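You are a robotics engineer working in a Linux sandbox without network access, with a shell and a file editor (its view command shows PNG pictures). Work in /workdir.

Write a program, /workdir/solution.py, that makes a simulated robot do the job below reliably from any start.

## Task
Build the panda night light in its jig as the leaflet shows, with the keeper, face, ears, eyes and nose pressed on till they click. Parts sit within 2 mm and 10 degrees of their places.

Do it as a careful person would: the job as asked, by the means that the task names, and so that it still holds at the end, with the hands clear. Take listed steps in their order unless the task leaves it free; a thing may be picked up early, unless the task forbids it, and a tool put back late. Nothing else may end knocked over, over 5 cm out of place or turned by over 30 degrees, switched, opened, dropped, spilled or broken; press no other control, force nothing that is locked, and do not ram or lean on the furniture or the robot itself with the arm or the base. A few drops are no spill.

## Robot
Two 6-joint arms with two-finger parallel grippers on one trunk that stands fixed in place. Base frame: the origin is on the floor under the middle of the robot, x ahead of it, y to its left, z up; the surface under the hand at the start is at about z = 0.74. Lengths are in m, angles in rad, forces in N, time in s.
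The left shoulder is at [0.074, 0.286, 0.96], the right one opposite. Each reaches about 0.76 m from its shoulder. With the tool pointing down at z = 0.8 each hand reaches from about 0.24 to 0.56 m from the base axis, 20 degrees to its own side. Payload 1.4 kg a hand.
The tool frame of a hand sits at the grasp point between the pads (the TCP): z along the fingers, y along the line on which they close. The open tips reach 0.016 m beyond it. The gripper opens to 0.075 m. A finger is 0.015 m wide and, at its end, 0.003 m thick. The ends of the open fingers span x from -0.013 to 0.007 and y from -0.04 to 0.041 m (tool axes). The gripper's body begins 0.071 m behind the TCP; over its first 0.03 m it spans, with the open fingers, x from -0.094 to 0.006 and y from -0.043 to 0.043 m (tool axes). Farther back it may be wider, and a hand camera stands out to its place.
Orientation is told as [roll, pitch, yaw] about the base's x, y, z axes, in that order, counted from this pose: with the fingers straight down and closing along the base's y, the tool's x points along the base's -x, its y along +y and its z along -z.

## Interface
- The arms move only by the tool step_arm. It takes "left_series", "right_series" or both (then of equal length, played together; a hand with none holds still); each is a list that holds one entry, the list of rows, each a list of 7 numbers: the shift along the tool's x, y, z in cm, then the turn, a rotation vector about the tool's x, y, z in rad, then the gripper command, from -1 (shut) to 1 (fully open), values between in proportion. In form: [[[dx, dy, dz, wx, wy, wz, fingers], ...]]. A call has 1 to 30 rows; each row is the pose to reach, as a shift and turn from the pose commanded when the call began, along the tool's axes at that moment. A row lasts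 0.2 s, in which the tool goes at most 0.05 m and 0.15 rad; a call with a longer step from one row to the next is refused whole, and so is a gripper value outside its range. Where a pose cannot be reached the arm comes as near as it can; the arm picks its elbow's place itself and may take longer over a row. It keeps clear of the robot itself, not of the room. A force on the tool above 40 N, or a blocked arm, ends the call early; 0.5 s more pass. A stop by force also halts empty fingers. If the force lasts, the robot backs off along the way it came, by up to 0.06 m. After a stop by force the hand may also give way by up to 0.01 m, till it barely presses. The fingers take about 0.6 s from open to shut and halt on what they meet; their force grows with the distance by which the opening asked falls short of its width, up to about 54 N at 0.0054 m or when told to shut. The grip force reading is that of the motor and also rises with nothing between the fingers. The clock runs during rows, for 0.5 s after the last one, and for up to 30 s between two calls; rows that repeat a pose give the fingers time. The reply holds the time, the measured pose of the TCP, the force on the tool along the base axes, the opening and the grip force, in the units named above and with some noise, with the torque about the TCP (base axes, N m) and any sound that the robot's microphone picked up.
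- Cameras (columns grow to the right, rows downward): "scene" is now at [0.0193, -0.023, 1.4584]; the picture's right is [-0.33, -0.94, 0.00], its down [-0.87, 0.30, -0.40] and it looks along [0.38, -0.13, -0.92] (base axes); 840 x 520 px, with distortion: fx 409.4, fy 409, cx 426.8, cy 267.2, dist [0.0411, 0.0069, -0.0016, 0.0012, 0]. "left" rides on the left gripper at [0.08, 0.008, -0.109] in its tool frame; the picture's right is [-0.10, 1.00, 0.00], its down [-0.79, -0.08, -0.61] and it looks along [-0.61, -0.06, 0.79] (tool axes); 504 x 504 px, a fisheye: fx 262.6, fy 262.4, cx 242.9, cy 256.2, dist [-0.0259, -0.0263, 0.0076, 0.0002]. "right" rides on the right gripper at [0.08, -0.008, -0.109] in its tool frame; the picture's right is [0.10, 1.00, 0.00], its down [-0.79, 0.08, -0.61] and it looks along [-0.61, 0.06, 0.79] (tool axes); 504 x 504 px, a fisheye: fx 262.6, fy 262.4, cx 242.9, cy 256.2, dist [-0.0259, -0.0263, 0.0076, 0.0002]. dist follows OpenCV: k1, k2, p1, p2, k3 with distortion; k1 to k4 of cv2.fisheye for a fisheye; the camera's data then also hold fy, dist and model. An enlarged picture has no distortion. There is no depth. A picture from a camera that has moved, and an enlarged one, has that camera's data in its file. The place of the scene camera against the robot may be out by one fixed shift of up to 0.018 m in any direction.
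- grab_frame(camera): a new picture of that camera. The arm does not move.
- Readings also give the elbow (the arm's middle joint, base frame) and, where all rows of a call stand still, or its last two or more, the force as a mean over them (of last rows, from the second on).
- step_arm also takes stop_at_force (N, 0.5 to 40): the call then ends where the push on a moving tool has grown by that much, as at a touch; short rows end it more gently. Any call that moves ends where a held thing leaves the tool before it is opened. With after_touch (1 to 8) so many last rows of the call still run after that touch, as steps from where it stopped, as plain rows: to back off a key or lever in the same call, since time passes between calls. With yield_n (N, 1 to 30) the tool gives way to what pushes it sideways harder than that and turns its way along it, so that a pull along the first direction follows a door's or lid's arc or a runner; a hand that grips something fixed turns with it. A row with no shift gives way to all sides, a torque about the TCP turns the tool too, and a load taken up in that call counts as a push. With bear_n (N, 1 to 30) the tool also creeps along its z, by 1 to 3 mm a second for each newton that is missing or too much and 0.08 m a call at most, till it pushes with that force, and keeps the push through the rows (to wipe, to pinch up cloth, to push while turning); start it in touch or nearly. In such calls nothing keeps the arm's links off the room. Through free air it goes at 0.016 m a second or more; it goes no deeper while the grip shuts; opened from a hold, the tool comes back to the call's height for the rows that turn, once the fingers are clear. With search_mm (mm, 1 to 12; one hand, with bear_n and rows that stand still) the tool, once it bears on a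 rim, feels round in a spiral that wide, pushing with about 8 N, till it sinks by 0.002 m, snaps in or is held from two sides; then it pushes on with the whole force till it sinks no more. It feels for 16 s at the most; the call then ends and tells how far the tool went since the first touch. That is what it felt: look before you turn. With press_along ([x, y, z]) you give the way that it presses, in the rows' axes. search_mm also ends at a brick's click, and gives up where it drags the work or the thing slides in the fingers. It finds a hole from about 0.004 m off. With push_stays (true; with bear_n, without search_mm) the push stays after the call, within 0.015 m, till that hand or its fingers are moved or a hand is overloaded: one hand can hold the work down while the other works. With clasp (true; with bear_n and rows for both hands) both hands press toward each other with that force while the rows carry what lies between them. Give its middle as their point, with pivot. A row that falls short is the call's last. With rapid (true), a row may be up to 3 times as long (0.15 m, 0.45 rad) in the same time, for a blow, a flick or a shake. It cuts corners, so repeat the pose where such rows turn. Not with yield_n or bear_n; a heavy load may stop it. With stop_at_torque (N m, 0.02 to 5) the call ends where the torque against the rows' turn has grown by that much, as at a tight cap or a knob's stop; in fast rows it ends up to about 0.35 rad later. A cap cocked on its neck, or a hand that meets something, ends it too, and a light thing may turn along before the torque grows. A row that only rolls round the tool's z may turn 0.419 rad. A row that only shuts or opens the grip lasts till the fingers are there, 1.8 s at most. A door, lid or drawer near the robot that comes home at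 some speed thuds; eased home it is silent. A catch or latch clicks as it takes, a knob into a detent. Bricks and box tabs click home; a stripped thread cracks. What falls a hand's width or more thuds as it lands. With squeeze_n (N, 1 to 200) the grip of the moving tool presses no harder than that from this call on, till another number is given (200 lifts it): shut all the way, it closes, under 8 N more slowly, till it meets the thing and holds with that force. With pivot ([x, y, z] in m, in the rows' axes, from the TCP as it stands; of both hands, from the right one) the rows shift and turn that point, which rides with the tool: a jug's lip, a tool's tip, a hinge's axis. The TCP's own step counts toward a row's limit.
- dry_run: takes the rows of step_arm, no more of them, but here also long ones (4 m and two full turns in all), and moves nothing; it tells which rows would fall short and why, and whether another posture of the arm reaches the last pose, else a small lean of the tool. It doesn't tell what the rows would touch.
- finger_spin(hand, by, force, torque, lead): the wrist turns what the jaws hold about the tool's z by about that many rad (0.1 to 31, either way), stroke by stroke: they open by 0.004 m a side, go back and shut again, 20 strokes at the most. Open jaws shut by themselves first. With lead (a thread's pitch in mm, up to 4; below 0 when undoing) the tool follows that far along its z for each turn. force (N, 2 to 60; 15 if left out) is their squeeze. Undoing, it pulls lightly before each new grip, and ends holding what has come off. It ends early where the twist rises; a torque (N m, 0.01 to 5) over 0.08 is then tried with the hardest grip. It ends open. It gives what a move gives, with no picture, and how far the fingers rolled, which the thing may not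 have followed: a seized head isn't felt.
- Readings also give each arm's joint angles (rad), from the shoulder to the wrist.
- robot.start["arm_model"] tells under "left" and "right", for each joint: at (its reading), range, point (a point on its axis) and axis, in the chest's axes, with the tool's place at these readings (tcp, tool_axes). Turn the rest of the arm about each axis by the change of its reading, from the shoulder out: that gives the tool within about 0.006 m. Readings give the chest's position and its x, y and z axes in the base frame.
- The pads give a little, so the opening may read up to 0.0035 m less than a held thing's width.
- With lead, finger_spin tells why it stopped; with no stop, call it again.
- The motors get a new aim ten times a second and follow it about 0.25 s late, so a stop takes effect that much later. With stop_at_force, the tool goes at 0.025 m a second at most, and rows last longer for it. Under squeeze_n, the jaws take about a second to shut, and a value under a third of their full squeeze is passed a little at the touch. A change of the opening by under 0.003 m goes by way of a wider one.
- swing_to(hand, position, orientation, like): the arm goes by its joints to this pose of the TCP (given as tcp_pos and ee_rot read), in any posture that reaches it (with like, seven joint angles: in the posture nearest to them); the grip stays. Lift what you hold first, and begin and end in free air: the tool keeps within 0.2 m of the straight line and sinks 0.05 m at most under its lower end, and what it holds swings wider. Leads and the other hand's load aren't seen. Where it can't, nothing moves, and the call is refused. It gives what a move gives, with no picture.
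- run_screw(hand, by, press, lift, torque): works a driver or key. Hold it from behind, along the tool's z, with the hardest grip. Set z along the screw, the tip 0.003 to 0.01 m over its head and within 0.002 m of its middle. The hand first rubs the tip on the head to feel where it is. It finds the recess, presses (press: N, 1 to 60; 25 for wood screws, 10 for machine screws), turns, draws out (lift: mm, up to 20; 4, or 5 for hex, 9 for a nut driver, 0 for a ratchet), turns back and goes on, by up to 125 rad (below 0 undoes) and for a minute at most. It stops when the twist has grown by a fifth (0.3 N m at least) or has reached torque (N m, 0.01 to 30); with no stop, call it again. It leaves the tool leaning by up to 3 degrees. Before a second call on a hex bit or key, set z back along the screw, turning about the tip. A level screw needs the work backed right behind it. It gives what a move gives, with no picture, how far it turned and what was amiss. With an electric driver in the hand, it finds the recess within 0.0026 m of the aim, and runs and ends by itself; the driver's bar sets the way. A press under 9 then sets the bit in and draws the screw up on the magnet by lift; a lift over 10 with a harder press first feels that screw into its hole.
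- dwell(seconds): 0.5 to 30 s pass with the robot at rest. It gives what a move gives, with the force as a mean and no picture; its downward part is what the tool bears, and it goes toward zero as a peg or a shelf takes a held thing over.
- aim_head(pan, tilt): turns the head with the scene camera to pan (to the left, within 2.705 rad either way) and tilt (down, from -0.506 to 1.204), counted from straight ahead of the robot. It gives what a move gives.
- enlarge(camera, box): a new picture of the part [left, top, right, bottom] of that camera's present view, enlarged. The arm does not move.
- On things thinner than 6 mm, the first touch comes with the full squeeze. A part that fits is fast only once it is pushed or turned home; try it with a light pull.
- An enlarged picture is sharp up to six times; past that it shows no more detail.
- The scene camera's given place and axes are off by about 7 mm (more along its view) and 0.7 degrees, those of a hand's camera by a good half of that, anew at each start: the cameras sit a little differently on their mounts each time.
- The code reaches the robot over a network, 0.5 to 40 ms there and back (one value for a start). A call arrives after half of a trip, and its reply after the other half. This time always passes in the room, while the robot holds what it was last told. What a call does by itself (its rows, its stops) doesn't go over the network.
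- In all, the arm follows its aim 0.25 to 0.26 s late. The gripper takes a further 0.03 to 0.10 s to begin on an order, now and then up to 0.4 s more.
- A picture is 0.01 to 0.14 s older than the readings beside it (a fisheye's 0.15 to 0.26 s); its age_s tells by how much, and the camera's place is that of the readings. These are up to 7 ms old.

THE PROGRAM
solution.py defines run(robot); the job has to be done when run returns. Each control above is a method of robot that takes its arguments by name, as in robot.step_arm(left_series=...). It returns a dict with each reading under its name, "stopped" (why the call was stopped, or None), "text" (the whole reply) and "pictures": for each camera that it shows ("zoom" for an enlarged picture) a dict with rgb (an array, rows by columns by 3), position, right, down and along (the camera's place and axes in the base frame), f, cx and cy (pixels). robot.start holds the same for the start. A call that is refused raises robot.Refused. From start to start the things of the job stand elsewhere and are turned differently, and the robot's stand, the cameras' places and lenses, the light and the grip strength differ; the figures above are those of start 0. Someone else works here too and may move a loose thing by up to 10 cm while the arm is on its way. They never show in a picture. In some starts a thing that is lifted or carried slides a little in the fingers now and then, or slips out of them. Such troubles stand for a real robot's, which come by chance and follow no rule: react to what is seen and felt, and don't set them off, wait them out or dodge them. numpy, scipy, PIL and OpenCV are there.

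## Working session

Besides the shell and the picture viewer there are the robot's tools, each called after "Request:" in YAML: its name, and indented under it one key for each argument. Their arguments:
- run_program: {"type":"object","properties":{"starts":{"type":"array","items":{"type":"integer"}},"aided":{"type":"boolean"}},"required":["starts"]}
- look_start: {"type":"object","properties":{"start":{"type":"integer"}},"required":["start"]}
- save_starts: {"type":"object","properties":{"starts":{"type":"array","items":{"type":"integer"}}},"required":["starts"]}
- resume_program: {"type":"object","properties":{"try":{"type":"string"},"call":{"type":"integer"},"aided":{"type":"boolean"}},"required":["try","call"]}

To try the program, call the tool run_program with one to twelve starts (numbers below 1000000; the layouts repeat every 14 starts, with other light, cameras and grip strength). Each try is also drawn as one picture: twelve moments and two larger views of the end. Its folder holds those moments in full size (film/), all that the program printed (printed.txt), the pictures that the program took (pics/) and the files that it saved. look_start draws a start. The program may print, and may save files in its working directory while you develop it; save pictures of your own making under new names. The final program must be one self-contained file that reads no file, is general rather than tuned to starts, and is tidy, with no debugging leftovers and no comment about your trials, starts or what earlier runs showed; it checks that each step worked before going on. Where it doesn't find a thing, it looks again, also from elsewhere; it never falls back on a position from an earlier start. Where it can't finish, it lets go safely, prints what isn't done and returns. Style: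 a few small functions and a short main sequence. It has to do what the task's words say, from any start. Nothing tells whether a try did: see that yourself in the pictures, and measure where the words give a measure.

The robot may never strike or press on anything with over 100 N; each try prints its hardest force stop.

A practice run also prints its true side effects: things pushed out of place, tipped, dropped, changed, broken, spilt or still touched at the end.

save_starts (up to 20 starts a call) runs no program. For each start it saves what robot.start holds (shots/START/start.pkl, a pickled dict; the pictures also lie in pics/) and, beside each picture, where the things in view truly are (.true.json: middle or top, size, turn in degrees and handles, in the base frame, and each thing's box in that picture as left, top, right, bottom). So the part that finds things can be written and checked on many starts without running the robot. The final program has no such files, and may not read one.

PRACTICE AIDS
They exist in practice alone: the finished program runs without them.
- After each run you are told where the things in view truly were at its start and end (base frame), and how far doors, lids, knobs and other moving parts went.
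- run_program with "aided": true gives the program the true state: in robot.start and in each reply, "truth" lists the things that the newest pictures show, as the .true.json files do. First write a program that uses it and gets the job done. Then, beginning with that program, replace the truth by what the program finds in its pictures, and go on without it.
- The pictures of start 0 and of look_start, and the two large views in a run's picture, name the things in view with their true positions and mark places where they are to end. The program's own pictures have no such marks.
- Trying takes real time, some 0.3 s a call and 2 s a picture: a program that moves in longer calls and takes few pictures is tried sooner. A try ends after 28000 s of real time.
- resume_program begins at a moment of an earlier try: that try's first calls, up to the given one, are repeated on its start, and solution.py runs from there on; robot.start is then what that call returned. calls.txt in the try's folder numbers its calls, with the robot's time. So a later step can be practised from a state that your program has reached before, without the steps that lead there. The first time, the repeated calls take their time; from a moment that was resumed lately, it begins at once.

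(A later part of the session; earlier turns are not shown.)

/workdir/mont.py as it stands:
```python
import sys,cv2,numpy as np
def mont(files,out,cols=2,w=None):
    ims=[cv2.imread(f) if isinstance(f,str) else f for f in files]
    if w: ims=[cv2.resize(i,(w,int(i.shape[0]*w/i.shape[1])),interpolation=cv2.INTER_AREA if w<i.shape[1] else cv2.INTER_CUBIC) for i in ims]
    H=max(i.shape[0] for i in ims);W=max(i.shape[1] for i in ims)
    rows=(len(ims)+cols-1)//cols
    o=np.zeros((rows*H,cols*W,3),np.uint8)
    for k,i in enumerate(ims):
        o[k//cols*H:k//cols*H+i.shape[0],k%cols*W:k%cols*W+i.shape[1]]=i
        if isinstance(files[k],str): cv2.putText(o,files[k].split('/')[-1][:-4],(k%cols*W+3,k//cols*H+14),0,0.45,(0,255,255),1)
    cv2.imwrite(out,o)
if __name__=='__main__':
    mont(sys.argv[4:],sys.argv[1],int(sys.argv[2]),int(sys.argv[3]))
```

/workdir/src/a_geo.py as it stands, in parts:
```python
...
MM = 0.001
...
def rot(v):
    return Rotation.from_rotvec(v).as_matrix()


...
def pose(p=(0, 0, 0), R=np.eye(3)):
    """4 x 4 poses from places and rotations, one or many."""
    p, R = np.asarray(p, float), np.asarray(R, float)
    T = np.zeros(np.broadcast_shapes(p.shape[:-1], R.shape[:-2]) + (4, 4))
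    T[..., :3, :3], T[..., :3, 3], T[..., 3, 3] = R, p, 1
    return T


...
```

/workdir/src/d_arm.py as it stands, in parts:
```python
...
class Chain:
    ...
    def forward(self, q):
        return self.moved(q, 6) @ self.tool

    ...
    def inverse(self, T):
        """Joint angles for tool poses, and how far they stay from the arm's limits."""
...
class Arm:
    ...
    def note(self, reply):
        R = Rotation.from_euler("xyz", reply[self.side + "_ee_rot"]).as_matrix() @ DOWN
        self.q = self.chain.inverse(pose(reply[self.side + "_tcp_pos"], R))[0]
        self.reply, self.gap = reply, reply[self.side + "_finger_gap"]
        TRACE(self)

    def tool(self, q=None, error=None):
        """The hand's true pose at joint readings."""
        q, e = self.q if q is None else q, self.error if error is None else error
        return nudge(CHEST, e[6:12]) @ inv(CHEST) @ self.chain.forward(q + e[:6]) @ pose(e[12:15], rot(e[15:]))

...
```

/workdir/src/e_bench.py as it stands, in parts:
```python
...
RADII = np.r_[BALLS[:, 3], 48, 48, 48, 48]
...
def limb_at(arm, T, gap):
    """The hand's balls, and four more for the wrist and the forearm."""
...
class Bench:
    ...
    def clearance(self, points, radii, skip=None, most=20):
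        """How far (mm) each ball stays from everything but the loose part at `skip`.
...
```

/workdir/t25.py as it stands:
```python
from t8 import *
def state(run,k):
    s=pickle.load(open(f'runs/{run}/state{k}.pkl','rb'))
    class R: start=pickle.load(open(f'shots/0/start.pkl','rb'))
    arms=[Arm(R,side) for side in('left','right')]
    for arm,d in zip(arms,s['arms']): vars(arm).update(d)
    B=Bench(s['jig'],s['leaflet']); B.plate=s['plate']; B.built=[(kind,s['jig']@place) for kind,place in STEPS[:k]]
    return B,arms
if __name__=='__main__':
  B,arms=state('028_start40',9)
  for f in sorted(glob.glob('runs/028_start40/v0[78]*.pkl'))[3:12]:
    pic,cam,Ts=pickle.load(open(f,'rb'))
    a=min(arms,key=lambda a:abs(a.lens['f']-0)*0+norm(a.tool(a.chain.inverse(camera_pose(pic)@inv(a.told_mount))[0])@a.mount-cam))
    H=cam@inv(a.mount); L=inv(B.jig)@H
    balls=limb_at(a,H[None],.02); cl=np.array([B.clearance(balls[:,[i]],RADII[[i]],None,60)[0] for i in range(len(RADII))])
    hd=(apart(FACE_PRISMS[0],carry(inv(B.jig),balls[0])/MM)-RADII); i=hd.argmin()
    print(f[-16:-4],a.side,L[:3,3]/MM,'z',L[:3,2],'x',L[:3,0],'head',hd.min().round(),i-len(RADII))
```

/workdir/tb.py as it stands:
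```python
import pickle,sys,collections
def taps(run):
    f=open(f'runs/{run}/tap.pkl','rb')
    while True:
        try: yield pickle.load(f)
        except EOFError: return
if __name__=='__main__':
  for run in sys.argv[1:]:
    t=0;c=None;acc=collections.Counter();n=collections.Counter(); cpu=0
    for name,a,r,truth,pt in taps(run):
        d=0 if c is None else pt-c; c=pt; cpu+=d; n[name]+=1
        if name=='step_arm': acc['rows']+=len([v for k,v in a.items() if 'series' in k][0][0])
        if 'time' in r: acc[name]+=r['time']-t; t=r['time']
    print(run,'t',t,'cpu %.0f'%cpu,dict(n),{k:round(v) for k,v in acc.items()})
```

```bash
cd /workdir && cat > t42.py <<'E'
import sys,numpy as np
from tb import taps
np.set_printoptions(precision=4,suppress=True)
last={}
for i,(name,a,r,truth,pt) in enumerate(taps(sys.argv[1]),1):
    if 'time' in r: t=r['time']
    for it in truth or []:
        if any(k in it['name'] for k in sys.argv[2:]):
            v=np.r_[it.get('centre') or it.get('top'), (it.get('tilt') or 0)/1000, (it.get('yaw') or 0)/1000]
            if it['name'] not in last or abs(v-last[it['name']]).max()>.0012:
                print(i,t,it['name'],v*1000); last[it['name']]=v
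E
python3 t42.py 037_start43 back jig board | head -30; R=runs/037_start43/pics; python3 mont.py m.png 4 480 $R/021_zoom.png $R/024_zoom.png $R/029_zoom.png $R/032_zoom.png $R/035_zoom.png $R/038_zoom.png $R/045_zoom.png $R/047_zoom.png; ls $R | grep png | head -30
```

```text
1 1.4 green circuit board [365. 125. 766.   0. -90.]
7 15.6 night light back shell [441.  -5. 783.   0. -90.]
7 15.6 night light work board [400.  -5. 759.   0. -90.]
22 65.2 night light back shell [441. -24. 786.   6. -88.]
56 151.6 shaded lamp work board [425. 510. 757.   0. -90.]
77 212.5 night light back shell [440. -20. 786.   5. -88.]
78 217.0 night light back shell [440. -16. 786.   5. -87.]
79 221.6 night light back shell [440. -12. 785.   5. -86.]
195 627.4 green circuit board [365. 125. 766.   0. -88.]
197 634.4 green circuit board [364. 123. 766.   0. -88.]
207 691.3 green circuit board [363. 125. 766.   0. -87.]
208 696.0 green circuit board [363. 124. 766.   0. -84.]
210 703.0 green circuit board [361. 120. 766.   0. -84.]
227 782.3 green circuit board [360. 117. 766.   0. -82.]
000_left.png
000_right.png
000_scene.png
004_scene.png
005_zoom.png
006_zoom.png
009_zoom.png
010_zoom.png
013_zoom.png
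017_zoom.png
021_zoom.png
024_zoom.png
027_zoom.png
031_zoom.png
037_zoom.png
038_zoom.png
041_zoom.png
042_zoom.png
045_zoom.png
046_zoom.png
049_zoom.png
050_zoom.png
054_zoom.png
055_zoom.png
058_zoom.png
059_zoom.png
061_zoom.png
065_zoom.png
067_zoom.png
071_zoom.png[ WARN:0@0.032] global loadsave.cpp:275 findDecoder imread_('runs/037_start43/pics/029_zoom.png'): can't open/read file: check file path/integrity
[ WARN:0@0.032] global loadsave.cpp:275 findDecoder imread_('runs/037_start43/pics/032_zoom.png'): can't open/read file: check file path/integrity
[ WARN:0@0.032] global loadsave.cpp:275 findDecoder imread_('runs/037_start43/pics/035_zoom.png'): can't open/read file: check file path/integrity
[ WARN:0@0.055] global loadsave.cpp:275 findDecoder imread_('runs/037_start43/pics/047_zoom.png'): can't open/read file: check file path/integrity
Traceback (most recent call last):
  File "/workdir/mont.py", line 13, in <module>
    mont(sys.argv[4:],sys.argv[1],int(sys.argv[2]),int(sys.argv[3]))
    ~~~~^^^^^^^^^^^^^^^^^^^^^^^^^^^^^^^^^^^^^^^^^^^^^^^^^^^^^^^^^^^^
  File "/workdir/mont.py", line 4, in mont
    if w: ims=[cv2.resize(i,(w,int(i.shape[0]*w/i.shape[1])),interpolation=cv2.INTER_AREA if w<i.shape[1] else cv2.INTER_CUBIC) for i in ims]
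                                   ^^^^^^^
AttributeError: 'NoneType' object has no attribute 'shape'
```

```bash
cd /workdir && head -20 t8.py; cat > t43.py <<'E'
from t25 import *
from tb import taps
run=sys.argv[1]; B,arms=state(run,0); lo,hi=int(sys.argv[2]),int(sys.argv[3])
prev=None
for i,(name,a,r,truth,pt) in enumerate(taps(run),1):
    if name in('step_arm','swing_to'):
        if lo<=i<=hi and name=='step_arm':
            side='left' if 'left_series' in a else 'right'; arm=arms[side=='right']; rows=a[side+'_series'][0]
            arm.note({**prev,'text':''}); T0=arm.chain.forward(arm.q)
            print('call',i,side,r['stopped'],r[side+'_contact_force'])
            for row in rows:
                T=T0@pose(np.array(row[:3])/100,rot(np.array(row[3:6]))); q=arm.chain.inverse(T)[0]; H=arm.tool(q); L=inv(B.jig)@H
                cl=B.clearance(limb_at(arm,H[None],(row[6]+1)*.0375),RADII,None,60)[0]
                print((L[:3,3]/MM).round(),'z',L[:3,2],'q',q,'clear %.0f'%cl.min(),cl.argmin()-len(RADII))
        prev=r
E
python3 t43.py 037_start43 20 23
```

```text
from dv import *
import json,sys
HID={0:[('ear',.179,-.32,.7485,180),('nose',.179,-.052,.747,0)],2:[('nose',.515,-.262,.747,0)],10:[('nose',.51,-.191,.747,0)],12:[('nose',.631,-.067,.747,0)],11:[('eye',.593,.005,.747,0)]}
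KIND={'blade':BLADES,'keeper':KEEPERS,'circuit':CIRCUITS,'panda face':FACES,'ear':EARS,'eye':EYES,'nose':NOSES}
def world(s,az=0):
    class R: start=pickle.load(open(f'shots/{s}/start.pkl','rb'))
    arms=[Arm(R,side) for side in('left','right')]
    seen={}
    for n in (s,s+14):
      for c in ['scene','left','right']:
        try:
            for t in json.load(open(f'shots/{n}/pics/000_{c}.true.json'))['things']: seen[(t['name'],tuple(t['centre']))]=t
        except FileNotFoundError: pass
    if s+14 in(14,16,18,20,21,24,25,26,27):
        for t in pickle.load(open(f'runs/014_start{s+14}/log.pkl','rb'))['truth']: seen[(t['name'],tuple(t['centre']))]=t
    ts=list(seen.values()); b=[(.3,-.055),(.4,-.005),(.4,-.105),(.35,-.005),(.45,-.005),(.4,-.055),(.4,-.005),(.4,-.105),(.35,-.055),(.3,-.005),(.4,-.005),(.5,.045),(.5,-.055),(.5,-.005)][s]
    J=pose([b[0]+.035,b[1],.772]); lf=[t for t in ts if 'night light leaflet' in t['name']]
    L=pose([lf[0]['centre'][0]-.077,lf[0]['centre'][1],.74])@turn(Z,(lf[0]['yaw']+90)*DEG) if lf else J@spot(160,0,-32)
    B=Bench(J,L); parts=[]
    ts=[t for t in ts if any(w in t['name'] for w in('panda','keeper','mains blade','green circuit'))]+[dict(name=n,centre=[x,y,z],yaw=0,tilt=tl) for n,x,y,z,tl in HID.get(s,[])]
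call 20 left None [-2.3, 0.7, 1.9]
[-142.    0.   79.] z [ 0.35  0.37 -0.86] q [1.03 0.56 1.6  1.1  2.04 1.88] clear 37 -11
[-142.    0.   79.] z [ 0.35  0.37 -0.86] q [1.03 0.56 1.6  1.1  2.04 1.88] clear 37 -11
[-132.    2.   74.] z [ 0.28  0.35 -0.9 ] q [0.97 0.59 1.57 1.09 1.96 1.83] clear 52 -11
[-123.    4.   69.] z [ 0.2   0.32 -0.93] q [0.91 0.62 1.54 1.09 1.89 1.77] clear 60 -90
[-112.    5.   65.] z [ 0.13  0.28 -0.95] q [0.85 0.65 1.5  1.09 1.82 1.72] clear 55 -85
[-101.    7.   62.] z [ 0.07  0.22 -0.97] q [0.8  0.68 1.47 1.09 1.74 1.67] clear 46 -85
[-89.  10.  60.] z [ 0.01  0.17 -0.99] q [0.74 0.71 1.44 1.08 1.67 1.61] clear 37 -85
[-76.  14.  59.] z [-0.04  0.1  -0.99] q [0.68 0.74 1.4  1.08 1.59 1.56] clear 27 -85
[-62.  18.  58.] z [-0.08  0.03 -1.  ] q [0.62 0.77 1.37 1.08 1.52 1.5 ] clear 21 -85
[-48.  23.  59.] z [-0.11 -0.04 -0.99] q [0.57 0.79 1.33 1.07 1.44 1.45] clear 22 -87
[-34.  30.  60.] z [-0.14 -0.12 -0.98] q [0.51 0.82 1.3  1.07 1.37 1.4 ] clear 25 -85
[-19.  38.  62.] z [-0.15 -0.2  -0.97] q [0.45 0.85 1.27 1.07 1.29 1.34] clear 27 -85
[-4. 47. 64.] z [-0.16 -0.28 -0.95] q [0.39 0.88 1.24 1.06 1.22 1.29] clear 35 -85
[11. 59. 67.] z [-0.16 -0.36 -0.92] q [0.34 0.91 1.2  1.06 1.14 1.23] clear 40 -85
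[27. 71. 70.] z [-0.15 -0.44 -0.89] q [0.28 0.94 1.17 1.06 1.07 1.18] clear 49 -86
[42. 86. 74.] z [-0.12 -0.52 -0.85] q [0.22 0.97 1.14 1.05 0.99 1.13] clear 51 -86
[ 56. 102.  78.] z [-0.1  -0.59 -0.8 ] q [0.16 0.99 1.1  1.05 0.92 1.07] clear 40 -6
[ 56. 102.  78.] z [-0.1  -0.59 -0.8 ] q [0.16 0.99 1.1  1.05 0.92 1.07] clear 40 -6
[ 56. 102.  63.] z [-0.1  -0.59 -0.8 ] q [0.16 1.02 1.12 1.01 0.92 1.07] clear 38 -5
[ 56. 102.  63.] z [-0.1  -0.59 -0.8 ] q [0.16 1.02 1.12 1.01 0.92 1.07] clear 38 -5
call 22 left None [0.7, -0.7, 0.8]
[ 60. 102. 103.] z [-0.08 -0.56 -0.82] q [0.17 0.96 1.05 1.12 0.95 1.08] clear 49 -6
[ 60. 102. 103.] z [-0.08 -0.56 -0.82] q [0.17 0.96 1.05 1.12 0.95 1.08] clear 49 -6
[53. 96. 97.] z [-0.09 -0.53 -0.84] q [0.19 0.96 1.05 1.11 0.99 1.01] clear 55 -6
[47. 90. 92.] z [-0.09 -0.5  -0.86] q [0.22 0.96 1.05 1.11 1.02 0.94] clear 60 -90
[41. 85. 86.] z [-0.09 -0.47 -0.88] q [0.25 0.96 1.05 1.1  1.05 0.87] clear 59 -86
[35. 80. 81.] z [-0.09 -0.44 -0.89] q [0.28 0.96 1.05 1.1  1.09 0.8 ] clear 54 -86
[30. 75. 76.] z [-0.09 -0.41 -0.91] q [0.3  0.96 1.05 1.09 1.12 0.73] clear 49 -86
[25. 71. 71.] z [-0.09 -0.38 -0.92] q [0.33 0.96 1.05 1.09 1.16 0.66] clear 45 -86
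[20. 67. 67.] z [-0.08 -0.34 -0.94] q [0.36 0.96 1.05 1.08 1.19 0.59] clear 41 -86
[16. 64. 62.] z [-0.08 -0.31 -0.95] q [0.39 0.96 1.05 1.08 1.23 0.52] clear 37 -86
[12. 60. 58.] z [-0.07 -0.28 -0.96] q [0.42 0.96 1.05 1.07 1.26 0.45] clear 34 -89
[ 8. 57. 55.] z [-0.06 -0.25 -0.97] q [0.44 0.96 1.05 1.06 1.3  0.39] clear 28 -89
[ 5. 54. 52.] z [-0.05 -0.22 -0.97] q [0.47 0.96 1.05 1.06 1.33 0.32] clear 25 -87
[ 3. 51. 49.] z [-0.03 -0.19 -0.98] q [0.5  0.96 1.05 1.05 1.37 0.25] clear 22 -85
[ 0. 48. 46.] z [-0.02 -0.16 -0.99] q [0.53 0.97 1.05 1.05 1.4  0.18] clear 20 -89
[-2. 45. 44.] z [ 0.   -0.13 -0.99] q [0.55 0.97 1.05 1.04 1.44 0.11] clear 16 -89
[-3. 42. 43.] z [ 0.02 -0.1  -0.99] q [0.58 0.97 1.05 1.04 1.47 0.04] clear 12 -87
[-5. 39. 41.] z [ 0.04 -0.08 -1.  ] q [ 0.61  0.97  1.05  1.03  1.51 -0.03] clear 9 -87
[-6. 35. 41.] z [ 0.06 -0.05 -1.  ] q [ 0.64  0.97  1.05  1.03  1.54 -0.1 ] clear 7 -85
[-6. 31. 41.] z [ 0.08 -0.03 -1.  ] q [ 0.66  0.97  1.05  1.02  1.58 -0.17] clear 5 -85
[-7. 27. 41.] z [ 0.11 -0.01 -0.99] q [ 0.69  0.97  1.05  1.01  1.61 -0.24] clear 6 -85
[-7. 22. 41.] z [ 0.13  0.01 -0.99] q [ 0.72  0.97  1.05  1.01  1.64 -0.31] clear 8 -85
[-8. 18. 42.] z [ 0.16  0.03 -0.99] q [ 0.75  0.97  1.05  1.    1.68 -0.38] clear 10 -85
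[-8. 12. 44.] z [ 0.19  0.05 -0.98] q [ 0.77  0.97  1.05  1.    1.71 -0.45] clear 11 -85
[-9.  7. 46.] z [ 0.22  0.07 -0.97] q [ 0.8   0.97  1.05  0.99  1.75 -0.52] clear 13 -85
[-9.  0. 48.] z [ 0.25  0.09 -0.97] q [ 0.83  0.97  1.05  0.99  1.78 -0.59] clear 14 -85
[-10.  -6.  51.] z [ 0.28  0.1  -0.96] q [ 0.86  0.97  1.05  0.98  1.82 -0.66] clear 16 -85
[-11. -13.  54.] z [ 0.31  0.11 -0.95] q [ 0.88  0.97  1.05  0.97  1.85 -0.73] clear 17 -89
[-12. -21.  57.] z [ 0.34  0.12 -0.93] q [ 0.91  0.97  1.05  0.97  1.89 -0.79] clear 20 -89
[-13. -29.  61.] z [ 0.37  0.13 -0.92] q [ 0.94  0.97  1.05  0.96  1.92 -0.86] clear 23 -89
call 23 left None [-0.4, 0.2, 1.5]
[-21. -38.  58.] z [ 0.37  0.11 -0.92] q [ 0.96  0.96  1.08  0.93  1.91 -0.91] clear 27 -89
[-23. -47.  63.] z [ 0.4   0.12 -0.91] q [ 0.99  0.96  1.08  0.93  1.94 -0.98] clear 31 -89
[-26. -55.  68.] z [ 0.43  0.12 -0.89] q [ 1.02  0.96  1.08  0.92  1.98 -1.05] clear 37 -89
[-29. -65.  73.] z [ 0.46  0.12 -0.88] q [ 1.04  0.96  1.08  0.92  2.01 -1.11] clear 43 -89
[-32. -74.  79.] z [ 0.5   0.13 -0.86] q [ 1.07  0.96  1.07  0.92  2.05 -1.18] clear 51 -89
[-36. -84.  84.] z [ 0.53  0.13 -0.84] q [ 1.1   0.96  1.07  0.91  2.08 -1.25] clear 59 -89
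[-41. -94.  90.] z [ 0.56  0.12 -0.82] q [ 1.13  0.96  1.07  0.91  2.12 -1.32] clear 60 -90
[-41. -94.  90.] z [ 0.56  0.12 -0.82] q [ 1.13  0.96  1.07  0.91  2.12 -1.32] clear 60 -90
[-41. -94.  60.] z [ 0.56  0.12 -0.82] q [ 1.13  1.    1.11  0.83  2.12 -1.32] clear 40 -87
[-41. -94.  60.] z [ 0.56  0.12 -0.82] q [ 1.13  1.    1.11  0.83  2.12 -1.32] clear 40 -87
```

```bash
cd /workdir && grep -n "DONE face" runs/037_start53/log.txt; awk '/DONE face/{f=1} f' runs/037_start53/log.txt | grep -v '^seen' | cut -c1-170 | head -70; python3 t42.py 037_start53 "back shell" | head -20
```

```text
99:DONE face 1 616.2
DONE face 1 616.2
inspect ear 0.83 [-19.18 183.93 -14.98] tilt 0
PLAN ear 33.7 left seat lean [44.92 45.  ] grip [ 7.77  0.   13.77] 0.022 endtilt 0 t 628.8
  pick 0.81 [-0.68  1.05  0.23  0.14  0.28  0.19] 0.034
  left [-0.07 -0.06 -0.56]
  gap 0.0203 0.022 45.3
  held 0.76 [-0.19 -0.38 -0.22  0.82  0.2  -0.82]
  sight [0.57 0.57] seat [-1.09 -0.32 -0.59  0.18  0.6   0.78] part [ 1.46 -0.13 14.21 -1.42 -1.3  -0.87]
  held 0.72 [-0.04  0.01  0.01  0.29 -0.15 -0.28]
  sight [0.57 0.55] seat [-0.85  0.05  0.3   0.61  0.8   0.74] part [-0.21  0.36  6.18 -0.61 -0.67  0.41]
  held 0.64 [ 0.08 -0.13 -0.02 -0.03  0.03  0.03]
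  sight [0.54 0.53] seat [-1.23  3.38 -0.22  0.29  0.11  1.68] part [ 1.01 -4.44 12.97 -0.48 -0.27 -1.78]
  PECK 0 depth -5.8 -5.8 shift [-0.29 -0.14  0.09]
  held 0.64 [-0.02  0.08  0.05 -0.11  0.08  0.11]
  sight [0.46 0.46] seat [ 0.45  2.61 -0.04 -0.98  1.63  0.84] part [ 0.68 -0.05 13.42  1.42 -2.12  0.55]
  PECK 1 depth -8.2 -8.2 shift [-3.31 -1.33  0.88]
  held 0.64 [-0.08  0.03  0.04  0.01 -0.06 -0.01]
  lost 0.21858292009562258 0.2192935062878177
TROUBLE the work is not to be seen in the jig
  sits -0.0 [ 0.68 -4.45 -0.13  2.08  0.46  0.11]
inspect ear 0.94 [-152.48  -78.71  -26.2 ] tilt 0
PLAN ear 33.1 right seat lean [44.98 45.  ] grip [ 7.77 -0.   13.77] 0.022 endtilt 0 t 792.1
  pick 0.79 [ 1.01  0.44 -1.02  0.14 -0.33 -0.98] 0.027
  left [-0.81  0.57  0.13]
  gap 0.0205 0.022 40.8
  held 0.78 [-0.49 -0.1   0.17  0.22  0.2  -0.21]
  sight [0.65 0.66] seat [ 0.93  1.47  0.74  0.22  0.34 -2.28] part [-1.38 -0.79 11.56 -0.55 -0.42  2.56]
  held 0.75 [-0.19  0.01  0.29  0.08 -0.06 -0.07]
  sight [0.64 0.63] seat [ 1.92  0.23  1.52  0.04  0.48 -2.2 ] part [ 2.95  2.21  6.37  0.73 -1.14 -0.23]
  held 0.7 [-0.06 -0.01  0.14  0.06  0.03 -0.06]
  sight [0.66 0.66] seat [ 0.52  0.53  0.64  0.15  0.31 -1.6 ] part [-1.18 -1.47 13.34 -0.15 -0.61  1.66]
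  PECK 0 depth 3.1 3.1 shift [-0.46 -0.48  0.18]
  held 0.0 [ 0.06  0.01  0.05  0.07 -0.17 -0.07]
  sight [0.63 0.63] seat [ 0.72  0.17  1.95  0.14  0.25 -1.5 ] part [ 0.1   0.    2.19  0.51 -0.38 -0.27]
  sits 0.89 [ 0.77  0.02  0.41  0.89  1.94 -0.06]
  thumb left [ 0.35 -0.47 -0.81] [-1.41 -2.22 -0.35  0.23  0.45 -1.1 ]
  left [-2.65 -0.4  -5.21]
   text 933.1 heard: snap
  press 10 z 821.0 [-1.2, 1.2, 13.0]
DONE ear 1 899.5
inspect ear 0.97 [-102.41   46.94  -14.24] tilt 33
PLAN ear 18.3 left seat lean [ 4.32 37.5 ] grip [ 5.24  0.   16.13] 0.022 endtilt 0 t 948.9
  pick 0.82 [ 0.01  1.11 -0.1   0.03  0.5  -0.97] 0.034
  left [-0.36 -0.15  0.  ]
  gap 0.0204 0.022 42.4
  held 0.78 [-0.04 -0.14  0.02 -0.97  0.37  0.75]
  sight [0.71 0.7 ] seat [-1.81  0.34 -1.15 -0.01  0.28 -2.75] part [ 0.42 -0.65 14.85  1.21 -0.73  2.76]
  held 0.8 [-0.04  0.01  0.06 -0.16  0.    0.13]
  sight [0.7 0.7] seat [-1.32 -0.2   0.2   0.02  0.18 -2.69] part [ 0.64 -0.92  5.91 -0.69 -0.63 -0.12]
  held 0.73 [-0.04 -0.01  0.09  0.09 -0.07 -0.07]
  sight [0.77 0.77] seat [-4.14 -2.29 -0.84  0.13  0.23 -2.83] part [ 3.05  2.23 14.13 -0.14 -0.25  2.71]
  PECK 0 depth 3.6 3.6 shift [ 0.08 -0.12 -0.06]
  held 0.28 [-0.02 -0.    0.04  0.16  0.28 -0.12]
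  sight [0.75 0.76] seat [-2.89 -1.74  0.43  0.04  0.3  -2.7 ] part [ 0.19 -0.58  2.16  0.01 -0.13 -0.15]
  lost 0.24400602286785655 0.23500397400922263
TROUBLE the work is not to be seen in the jig
  lost 0.1870019347270582 0.1805159758485277
TROUBLE the work is not to be seen in the jig
  lost 0.19884400913427916 0.20771188548398833
TROUBLE the work is not to be seen in the jig
  lost 0.19279700145008064 0.18896133113432415
TROUBLE the work is not to be seen in the jig
GAVE UP the ear is not in
inspect eye 1.03 [-154.62 -204.46  -26.5 ] tilt 0
PLAN eye 8.8 left seat lean [30.02 30.  ] grip [ 4.11 -0.   16.86] 0.016 endtilt 0 t 1101.7
  pick 1.0 [ 0.83  0.76 -0.33 -0.62  0.37  0.14] 0.025
  left [ 1.18 -0.2   0.02]
  gap 0.0147 0.016 42.9
  held 0.74 [ 0.07 -0.19 -0.11  0.21  0.69 -0.13]
  lost 0.1596946806367551 0.1575302064659648
1 1.0 night light back shell [541.  45. 783.   0. -90.]
250 723.8 night light back shell [542.  46. 784.   4. -90.]
251 724.8 night light back shell [541.  46. 783.   0. -90.]
254 731.9 night light back shell [543.  46. 788.  11. -92.]
257 735.3 night light back shell [541.  45. 783.   0. -92.]
359 1057.6 night light back shell [ 535.   36.  799.   29. -108.]
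363 1070.1 night light back shell [559.  83. 793.  28. -57.]
395 1177.4 night light back shell [561.  84. 793.  28. -56.]
```

```bash
cd /workdir && R=runs/037_start53; ls $R | grep jpg | sed -n 30,60p | tr '\n' ' '; sed -n 345,366p $R/calls.txt; python3 t43.py 037_start53 355 363 | cut -c1-110
```

```text
v030_sight.jpg v031_sight.jpg v032_sight.jpg v033_sight.jpg v034_lost.jpg v035_sits.jpg v036_inspect.jpg v037_pick.jpg v038_sight.jpg v039_sight.jpg v040_sight.jpg v041_sight.jpg v042_sits.jpg v043_thumb.jpg v044_pressed.jpg v045_inspect.jpg v046_pick.jpg v047_sight.jpg v048_sight.jpg v049_sight.jpg v050_sight.jpg v051_lost.jpg v052_lost.jpg v053_lost.jpg v054_lost.jpg v055_inspect.jpg v056_pick.jpg v057_lost.jpg v058_lost.jpg v059_lost.jpg v060_lost.jpg 345 1025.9 s step_arm
346 1026.0 s enlarge
347 1028.0 s step_arm
348 1029.7 s step_arm
349 1034.1 s step_arm
350 1038.9 s step_arm
351 1038.9 s enlarge
352 1045.2 s step_arm
353 1046.1 s step_arm
354 1046.2 s enlarge
355 1047.7 s step_arm
356 1048.9 s step_arm
357 1050.6 s step_arm
358 1051.7 s step_arm
359 1057.6 s step_arm
360 1057.7 s enlarge
361 1063.7 s step_arm
362 1064.4 s swing_to
363 1070.1 s step_arm
364 1070.1 s enlarge
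365 1076.2 s step_arm
366 1076.9 s swing_to
call 355 left None [0.0, -0.9, -0.3]
[ 28. -31.  33.] z [ 0.4  -0.47 -0.79] q [ 0.46  0.99  1.15  0.41  1.3  -0.25] clear 3 -90
[ 28. -31.  33.] z [ 0.4  -0.47 -0.79] q [ 0.46  0.99  1.15  0.41  1.3  -0.25] clear 3 -90
call 356 left None [2.6, -0.6, -0.3]
[ 28. -31.  33.] z [ 0.4  -0.47 -0.79] q [ 0.46  0.99  1.14  0.41  1.3  -0.25] clear 5 -90
[ 28. -31.  33.] z [ 0.4  -0.47 -0.79] q [ 0.46  0.99  1.14  0.41  1.3  -0.25] clear 5 -90
[ 28. -31.  33.] z [ 0.4  -0.47 -0.79] q [ 0.46  0.99  1.14  0.41  1.3  -0.25] clear 5 -90
call 357 left None [0.1, -0.1, -3.2]
[ 35. -33.  51.] z [ 0.42 -0.48 -0.77] q [ 0.45  0.97  1.12  0.43  1.3  -0.25] clear 22 -89
[ 35. -33.  56.] z [ 0.42 -0.48 -0.77] q [ 0.45  0.96  1.11  0.44  1.3  -0.25] clear 27 -89
[ 35. -33.  61.] z [ 0.42 -0.48 -0.77] q [ 0.45  0.96  1.11  0.46  1.3  -0.25] clear 32 -89
[ 35. -32.  66.] z [ 0.42 -0.48 -0.77] q [ 0.45  0.95  1.1   0.47  1.3  -0.25] clear 37 -89
[ 35. -32.  71.] z [ 0.42 -0.48 -0.77] q [ 0.45  0.94  1.09  0.48  1.3  -0.25] clear 42 -89
[ 35. -32.  76.] z [ 0.42 -0.48 -0.77] q [ 0.45  0.93  1.08  0.5   1.3  -0.25] clear 47 -89
call 358 left None [-1.9, 0.6, -3.0]
[ 29. -31.  55.] z [ 0.4  -0.47 -0.79] q [ 0.45  0.96  1.12  0.47  1.3  -0.25] clear 25 -90
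[ 29. -31.  55.] z [ 0.4  -0.47 -0.79] q [ 0.45  0.96  1.12  0.47  1.3  -0.25] clear 25 -90
call 359 left None [5.9, -1.9, 1.1]
[ 27. -30.  54.] z [ 0.4  -0.46 -0.79] q [ 0.45  0.96  1.12  0.48  1.3  -0.25] clear 32 -89
[ 27. -30.  54.] z [ 0.4  -0.46 -0.79] q [ 0.45  0.96  1.12  0.48  1.3  -0.25] clear 32 -89
[ 22. -29.  53.] z [ 0.4  -0.45 -0.8 ] q [ 0.45  0.96  1.12  0.49  1.32 -0.14] clear 28 -90
[ 18. -29.  52.] z [ 0.39 -0.43 -0.81] q [ 0.45  0.95  1.12  0.51  1.33 -0.04] clear 20 -90
[ 14. -28.  52.] z [ 0.39 -0.41 -0.83] q [0.45 0.95 1.12 0.52 1.35 0.06] clear 13 -90
[ 10. -28.  51.] z [ 0.39 -0.39 -0.84] q [0.45 0.95 1.12 0.54 1.37 0.16] clear 9 -90
[  7. -29.  51.] z [ 0.39 -0.37 -0.85] q [0.45 0.95 1.12 0.55 1.38 0.27] clear 7 -90
[  4. -29.  51.] z [ 0.38 -0.35 -0.86] q [0.45 0.95 1.12 0.57 1.4  0.37] clear 9 -88
[  1. -29.  51.] z [ 0.38 -0.33 -0.87] q [0.45 0.95 1.12 0.58 1.41 0.47] clear 11 -86
[ -1. -30.  51.] z [ 0.37 -0.31 -0.87] q [0.45 0.95 1.12 0.6  1.43 0.57] clear 15 -86
[ -2. -30.  52.] z [ 0.37 -0.29 -0.88] q [0.45 0.94 1.12 0.61 1.44 0.67] clear 17 -76
[ -3. -30.  52.] z [ 0.36 -0.27 -0.89] q [0.45 0.94 1.12 0.63 1.46 0.78] clear 14 -84
[ -3. -31.  53.] z [ 0.36 -0.25 -0.9 ] q [0.45 0.94 1.13 0.64 1.47 0.88] clear 10 -84
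[ -3. -31.  53.] z [ 0.35 -0.23 -0.91] q [0.45 0.94 1.13 0.66 1.49 0.98] clear 7 -90
[ -3. -30.  53.] z [ 0.35 -0.21 -0.91] q [0.44 0.94 1.13 0.68 1.51 1.08] clear 6 -90
[ -2. -30.  54.] z [ 0.34 -0.19 -0.92] q [0.44 0.94 1.13 0.69 1.52 1.19] clear 6 -90
[ -1. -29.  54.] z [ 0.34 -0.17 -0.93] q [0.44 0.94 1.13 0.71 1.54 1.29] clear 8 -88
[  1. -28.  54.] z [ 0.33 -0.15 -0.93] q [0.44 0.93 1.13 0.72 1.55 1.39] clear 8 -88
[  3. -27.  55.] z [ 0.32 -0.13 -0.94] q [0.44 0.93 1.13 0.74 1.57 1.49] clear 9 -88
[  5. -25.  55.] z [ 0.32 -0.11 -0.94] q [0.44 0.93 1.13 0.75 1.58 1.6 ] clear 10 -86
[  7. -22.  55.] z [ 0.31 -0.09 -0.95] q [0.44 0.93 1.13 0.77 1.6  1.7 ] clear 10 -86
[ 10. -20.  55.] z [ 0.3  -0.07 -0.95] q [0.44 0.93 1.13 0.78 1.61 1.8 ] clear 11 -86
[ 10. -20.  55.] z [ 0.3  -0.07 -0.95] q [0.44 0.93 1.13 0.78 1.61 1.8 ] clear 11 -86
[ 10. -20.  55.] z [ 0.3  -0.07 -0.95] q [0.44 0.93 1.13 0.78 1.61 1.8 ] clear 11 -86
[ 10. -20.  55.] z [ 0.3  -0.07 -0.95] q [0.44 0.93 1.13 0.78 1.61 1.8 ] clear 11 -86
call 361 left None [2.5, 0.2, 1.9]
[ 37. -28.  85.] z [ 0.41 -0.12 -0.91] q [0.43 0.91 1.1  0.71 1.61 1.8 ] clear 34 -90
[ 37. -28.  85.] z [ 0.41 -0.12 -0.91] q [0.43 0.91 1.1  0.71 1.61 1.8 ] clear 34 -90
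[32.  2. 97.] z [ 0.4  -0.1  -0.91] q [0.39 0.85 1.15 0.74 1.61 1.69] clear 47 -88
[ 24.  31. 108.] z [ 0.39 -0.08 -0.92] q [0.34 0.78 1.2  0.77 1.6  1.57] clear 59 -90
[ 15.  60. 119.] z [ 0.37 -0.06 -0.93] q [0.29 0.72 1.25 0.79 1.6  1.46] clear 60 -90
[  3.  89. 129.] z [ 0.36 -0.04 -0.93] q [0.25 0.66 1.3  0.82 1.59 1.35] clear 60 -90
[-10. 117. 139.] z [ 0.35 -0.03 -0.94] q [0.2  0.6  1.35 0.85 1.58 1.23] clear 60 -90
[-25. 143. 148.] z [ 0.33 -0.02 -0.94] q [0.15 0.54 1.4  0.88 1.58 1.12] clear 60 -90
[-42. 169. 156.] z [ 0.32 -0.   -0.95] q [0.1  0.48 1.45 0.91 1.57 1.  ] clear 60 -90
[-60. 194. 165.] z [ 0.3   0.01 -0.95] q [0.06 0.42 1.5  0.94 1.57 0.89] clear 60 -90
[-80. 217. 172.] z [ 0.28  0.01 -0.96] q [0.01 0.36 1.54 0.97 1.56 0.77] clear 60 -90
[-101.  239.  179.] z [ 0.27  0.02 -0.96] q [-0.04  0.3   1.59  1.    1.55  0.66] clear 60 -90
[-122.  259.  186.] z [ 0.25  0.03 -0.97] q [-0.09  0.25  1.63  1.03  1.55  0.54] clear 60 -90
[-145.  277.  192.] z [ 0.23  0.03 -0.97] q [-0.14  0.19  1.68  1.07  1.54  0.42] clear 60 -90
[-168.  293.  197.] z [ 0.21  0.03 -0.98] q [-0.18  0.13  1.72  1.1   1.53  0.31] clear 60 -90
[-192.  308.  202.] z [ 0.2   0.03 -0.98] q [-0.23  0.07  1.77  1.13  1.53  0.19] clear 60 -90
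[-215.  321.  206.] z [ 0.18  0.03 -0.98] q [-0.28  0.01  1.81  1.16  1.52  0.07] clear 60 -90
[-239.  332.  209.] z [ 0.16  0.03 -0.99] q [-0.33 -0.04  1.86  1.2   1.52 -0.05] clear 60 -90
[-263.  341.  212.] z [ 0.15  0.02 -0.99] q [-0.38 -0.1   1.9   1.23  1.51 -0.16] clear 60 -90
[-286.  348.  214.] z [ 0.13  0.02 -0.99] q [-0.43 -0.16  1.94  1.27  1.51 -0.28] clear 60 -90
[-309.  353.  215.] z [ 0.12  0.01 -0.99] q [-0.48 -0.22  1.99  1.3   1.5  -0.4 ] clear 60 -90
[-331.  356.  215.] z [ 0.1  -0.   -0.99] q [-0.53 -0.27  2.03  1.34  1.5  -0.52] clear 60 -90
[-331.  356.  215.] z [ 0.1  -0.   -0.99] q [-0.53 -0.27  2.03  1.34  1.5  -0.52] clear 60 -90
[-331.  356.  215.] z [ 0.1  -0.   -0.99] q [-0.53 -0.27  2.03  1.34  1.5  -0.52] clear 60 -90
[-331.  356.  215.] z [ 0.1  -0.   -0.99] q [-0.53 -0.27  2.03  1.34  1.5  -0.52] clear 60 -90
call 363 left None [-7.1, 3.0, 0.1]
[-330.  363.  251.] z [ 0.03  0.05 -1.  ] q [-0.49 -0.21  1.85  1.49  1.58 -0.49] clear 60 -90
[-330.  363.  251.] z [ 0.03  0.05 -1.  ] q [-0.49 -0.21  1.85  1.49  1.58 -0.49] clear 60 -90
[-308.  359.  249.] z [ 0.04  0.06 -1.  ] q [-0.45 -0.15  1.81  1.46  1.58 -0.38] clear 60 -90
[-286.  354.  246.] z [ 0.06  0.06 -1.  ] q [-0.4  -0.1   1.77  1.42  1.58 -0.27] clear 60 -90
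[-263.  347.  242.] z [ 0.08  0.07 -0.99] q [-0.36 -0.04  1.73  1.39  1.59 -0.15] clear 60 -90
[-239.  338.  237.] z [ 0.09  0.07 -0.99] q [-0.31  0.02  1.69  1.36  1.59 -0.04] clear 60 -90
[-216.  327.  232.] z [ 0.11  0.08 -0.99] q [-0.27  0.07  1.65  1.32  1.59  0.08] clear 60 -90
[-193.  315.  225.] z [ 0.13  0.08 -0.99] q [-0.22  0.13  1.61  1.29  1.59  0.19] clear 60 -90
[-170.  300.  218.] z [ 0.14  0.08 -0.99] q [-0.17  0.19  1.57  1.26  1.6   0.3 ] clear 60 -90
[-147.  284.  211.] z [ 0.16  0.08 -0.98] q [-0.13  0.24  1.53  1.22  1.6   0.42] clear 60 -90
[-125.  266.  202.] z [ 0.18  0.07 -0.98] q [-0.08  0.3   1.49  1.19  1.6   0.53] clear 60 -90
[-104.  246.  193.] z [ 0.2   0.07 -0.98] q [-0.04  0.36  1.45  1.16  1.6   0.64] clear 60 -90
[-84. 225. 184.] z [ 0.21  0.06 -0.98] q [0.01 0.41 1.42 1.12 1.6  0.76] clear 60 -90
[-65. 202. 173.] z [ 0.23  0.05 -0.97] q [0.06 0.47 1.38 1.09 1.61 0.87] clear 60 -90
[-48. 178. 163.] z [ 0.25  0.04 -0.97] q [0.1  0.53 1.34 1.05 1.61 0.99] clear 60 -90
[-32. 152. 152.] z [ 0.26  0.03 -0.96] q [0.15 0.58 1.3  1.02 1.61 1.1 ] clear 60 -90
[-18. 126. 140.] z [ 0.28  0.02 -0.96] q [0.19 0.64 1.26 0.98 1.61 1.21] clear 60 -90
[ -5.  99. 128.] z [ 0.29  0.   -0.96] q [0.24 0.7  1.22 0.95 1.62 1.33] clear 60 -90
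[  5.  71. 116.] z [ 0.31 -0.01 -0.95] q [0.29 0.75 1.19 0.92 1.62 1.44] clear 60 -90
[ 14.  42. 103.] z [ 0.32 -0.03 -0.95] q [0.33 0.81 1.15 0.88 1.62 1.55] clear 60 -90
[20. 13. 90.] z [ 0.33 -0.05 -0.94] q [0.38 0.87 1.11 0.85 1.62 1.67] clear 42 -90
[ 24. -16.  77.] z [ 0.34 -0.07 -0.94] q [0.43 0.92 1.07 0.81 1.62 1.78] clear 29 -90
[ 24. -16.  77.] z [ 0.34 -0.07 -0.94] q [0.43 0.92 1.07 0.81 1.62 1.78] clear 29 -90
[ 24. -16.  77.] z [ 0.34 -0.07 -0.94] q [0.43 0.92 1.07 0.81 1.62 1.78] clear 29 -90
[ 24. -16.  77.] z [ 0.34 -0.07 -0.94] q [0.43 0.92 1.07 0.81 1.62 1.78] clear 29 -90
```

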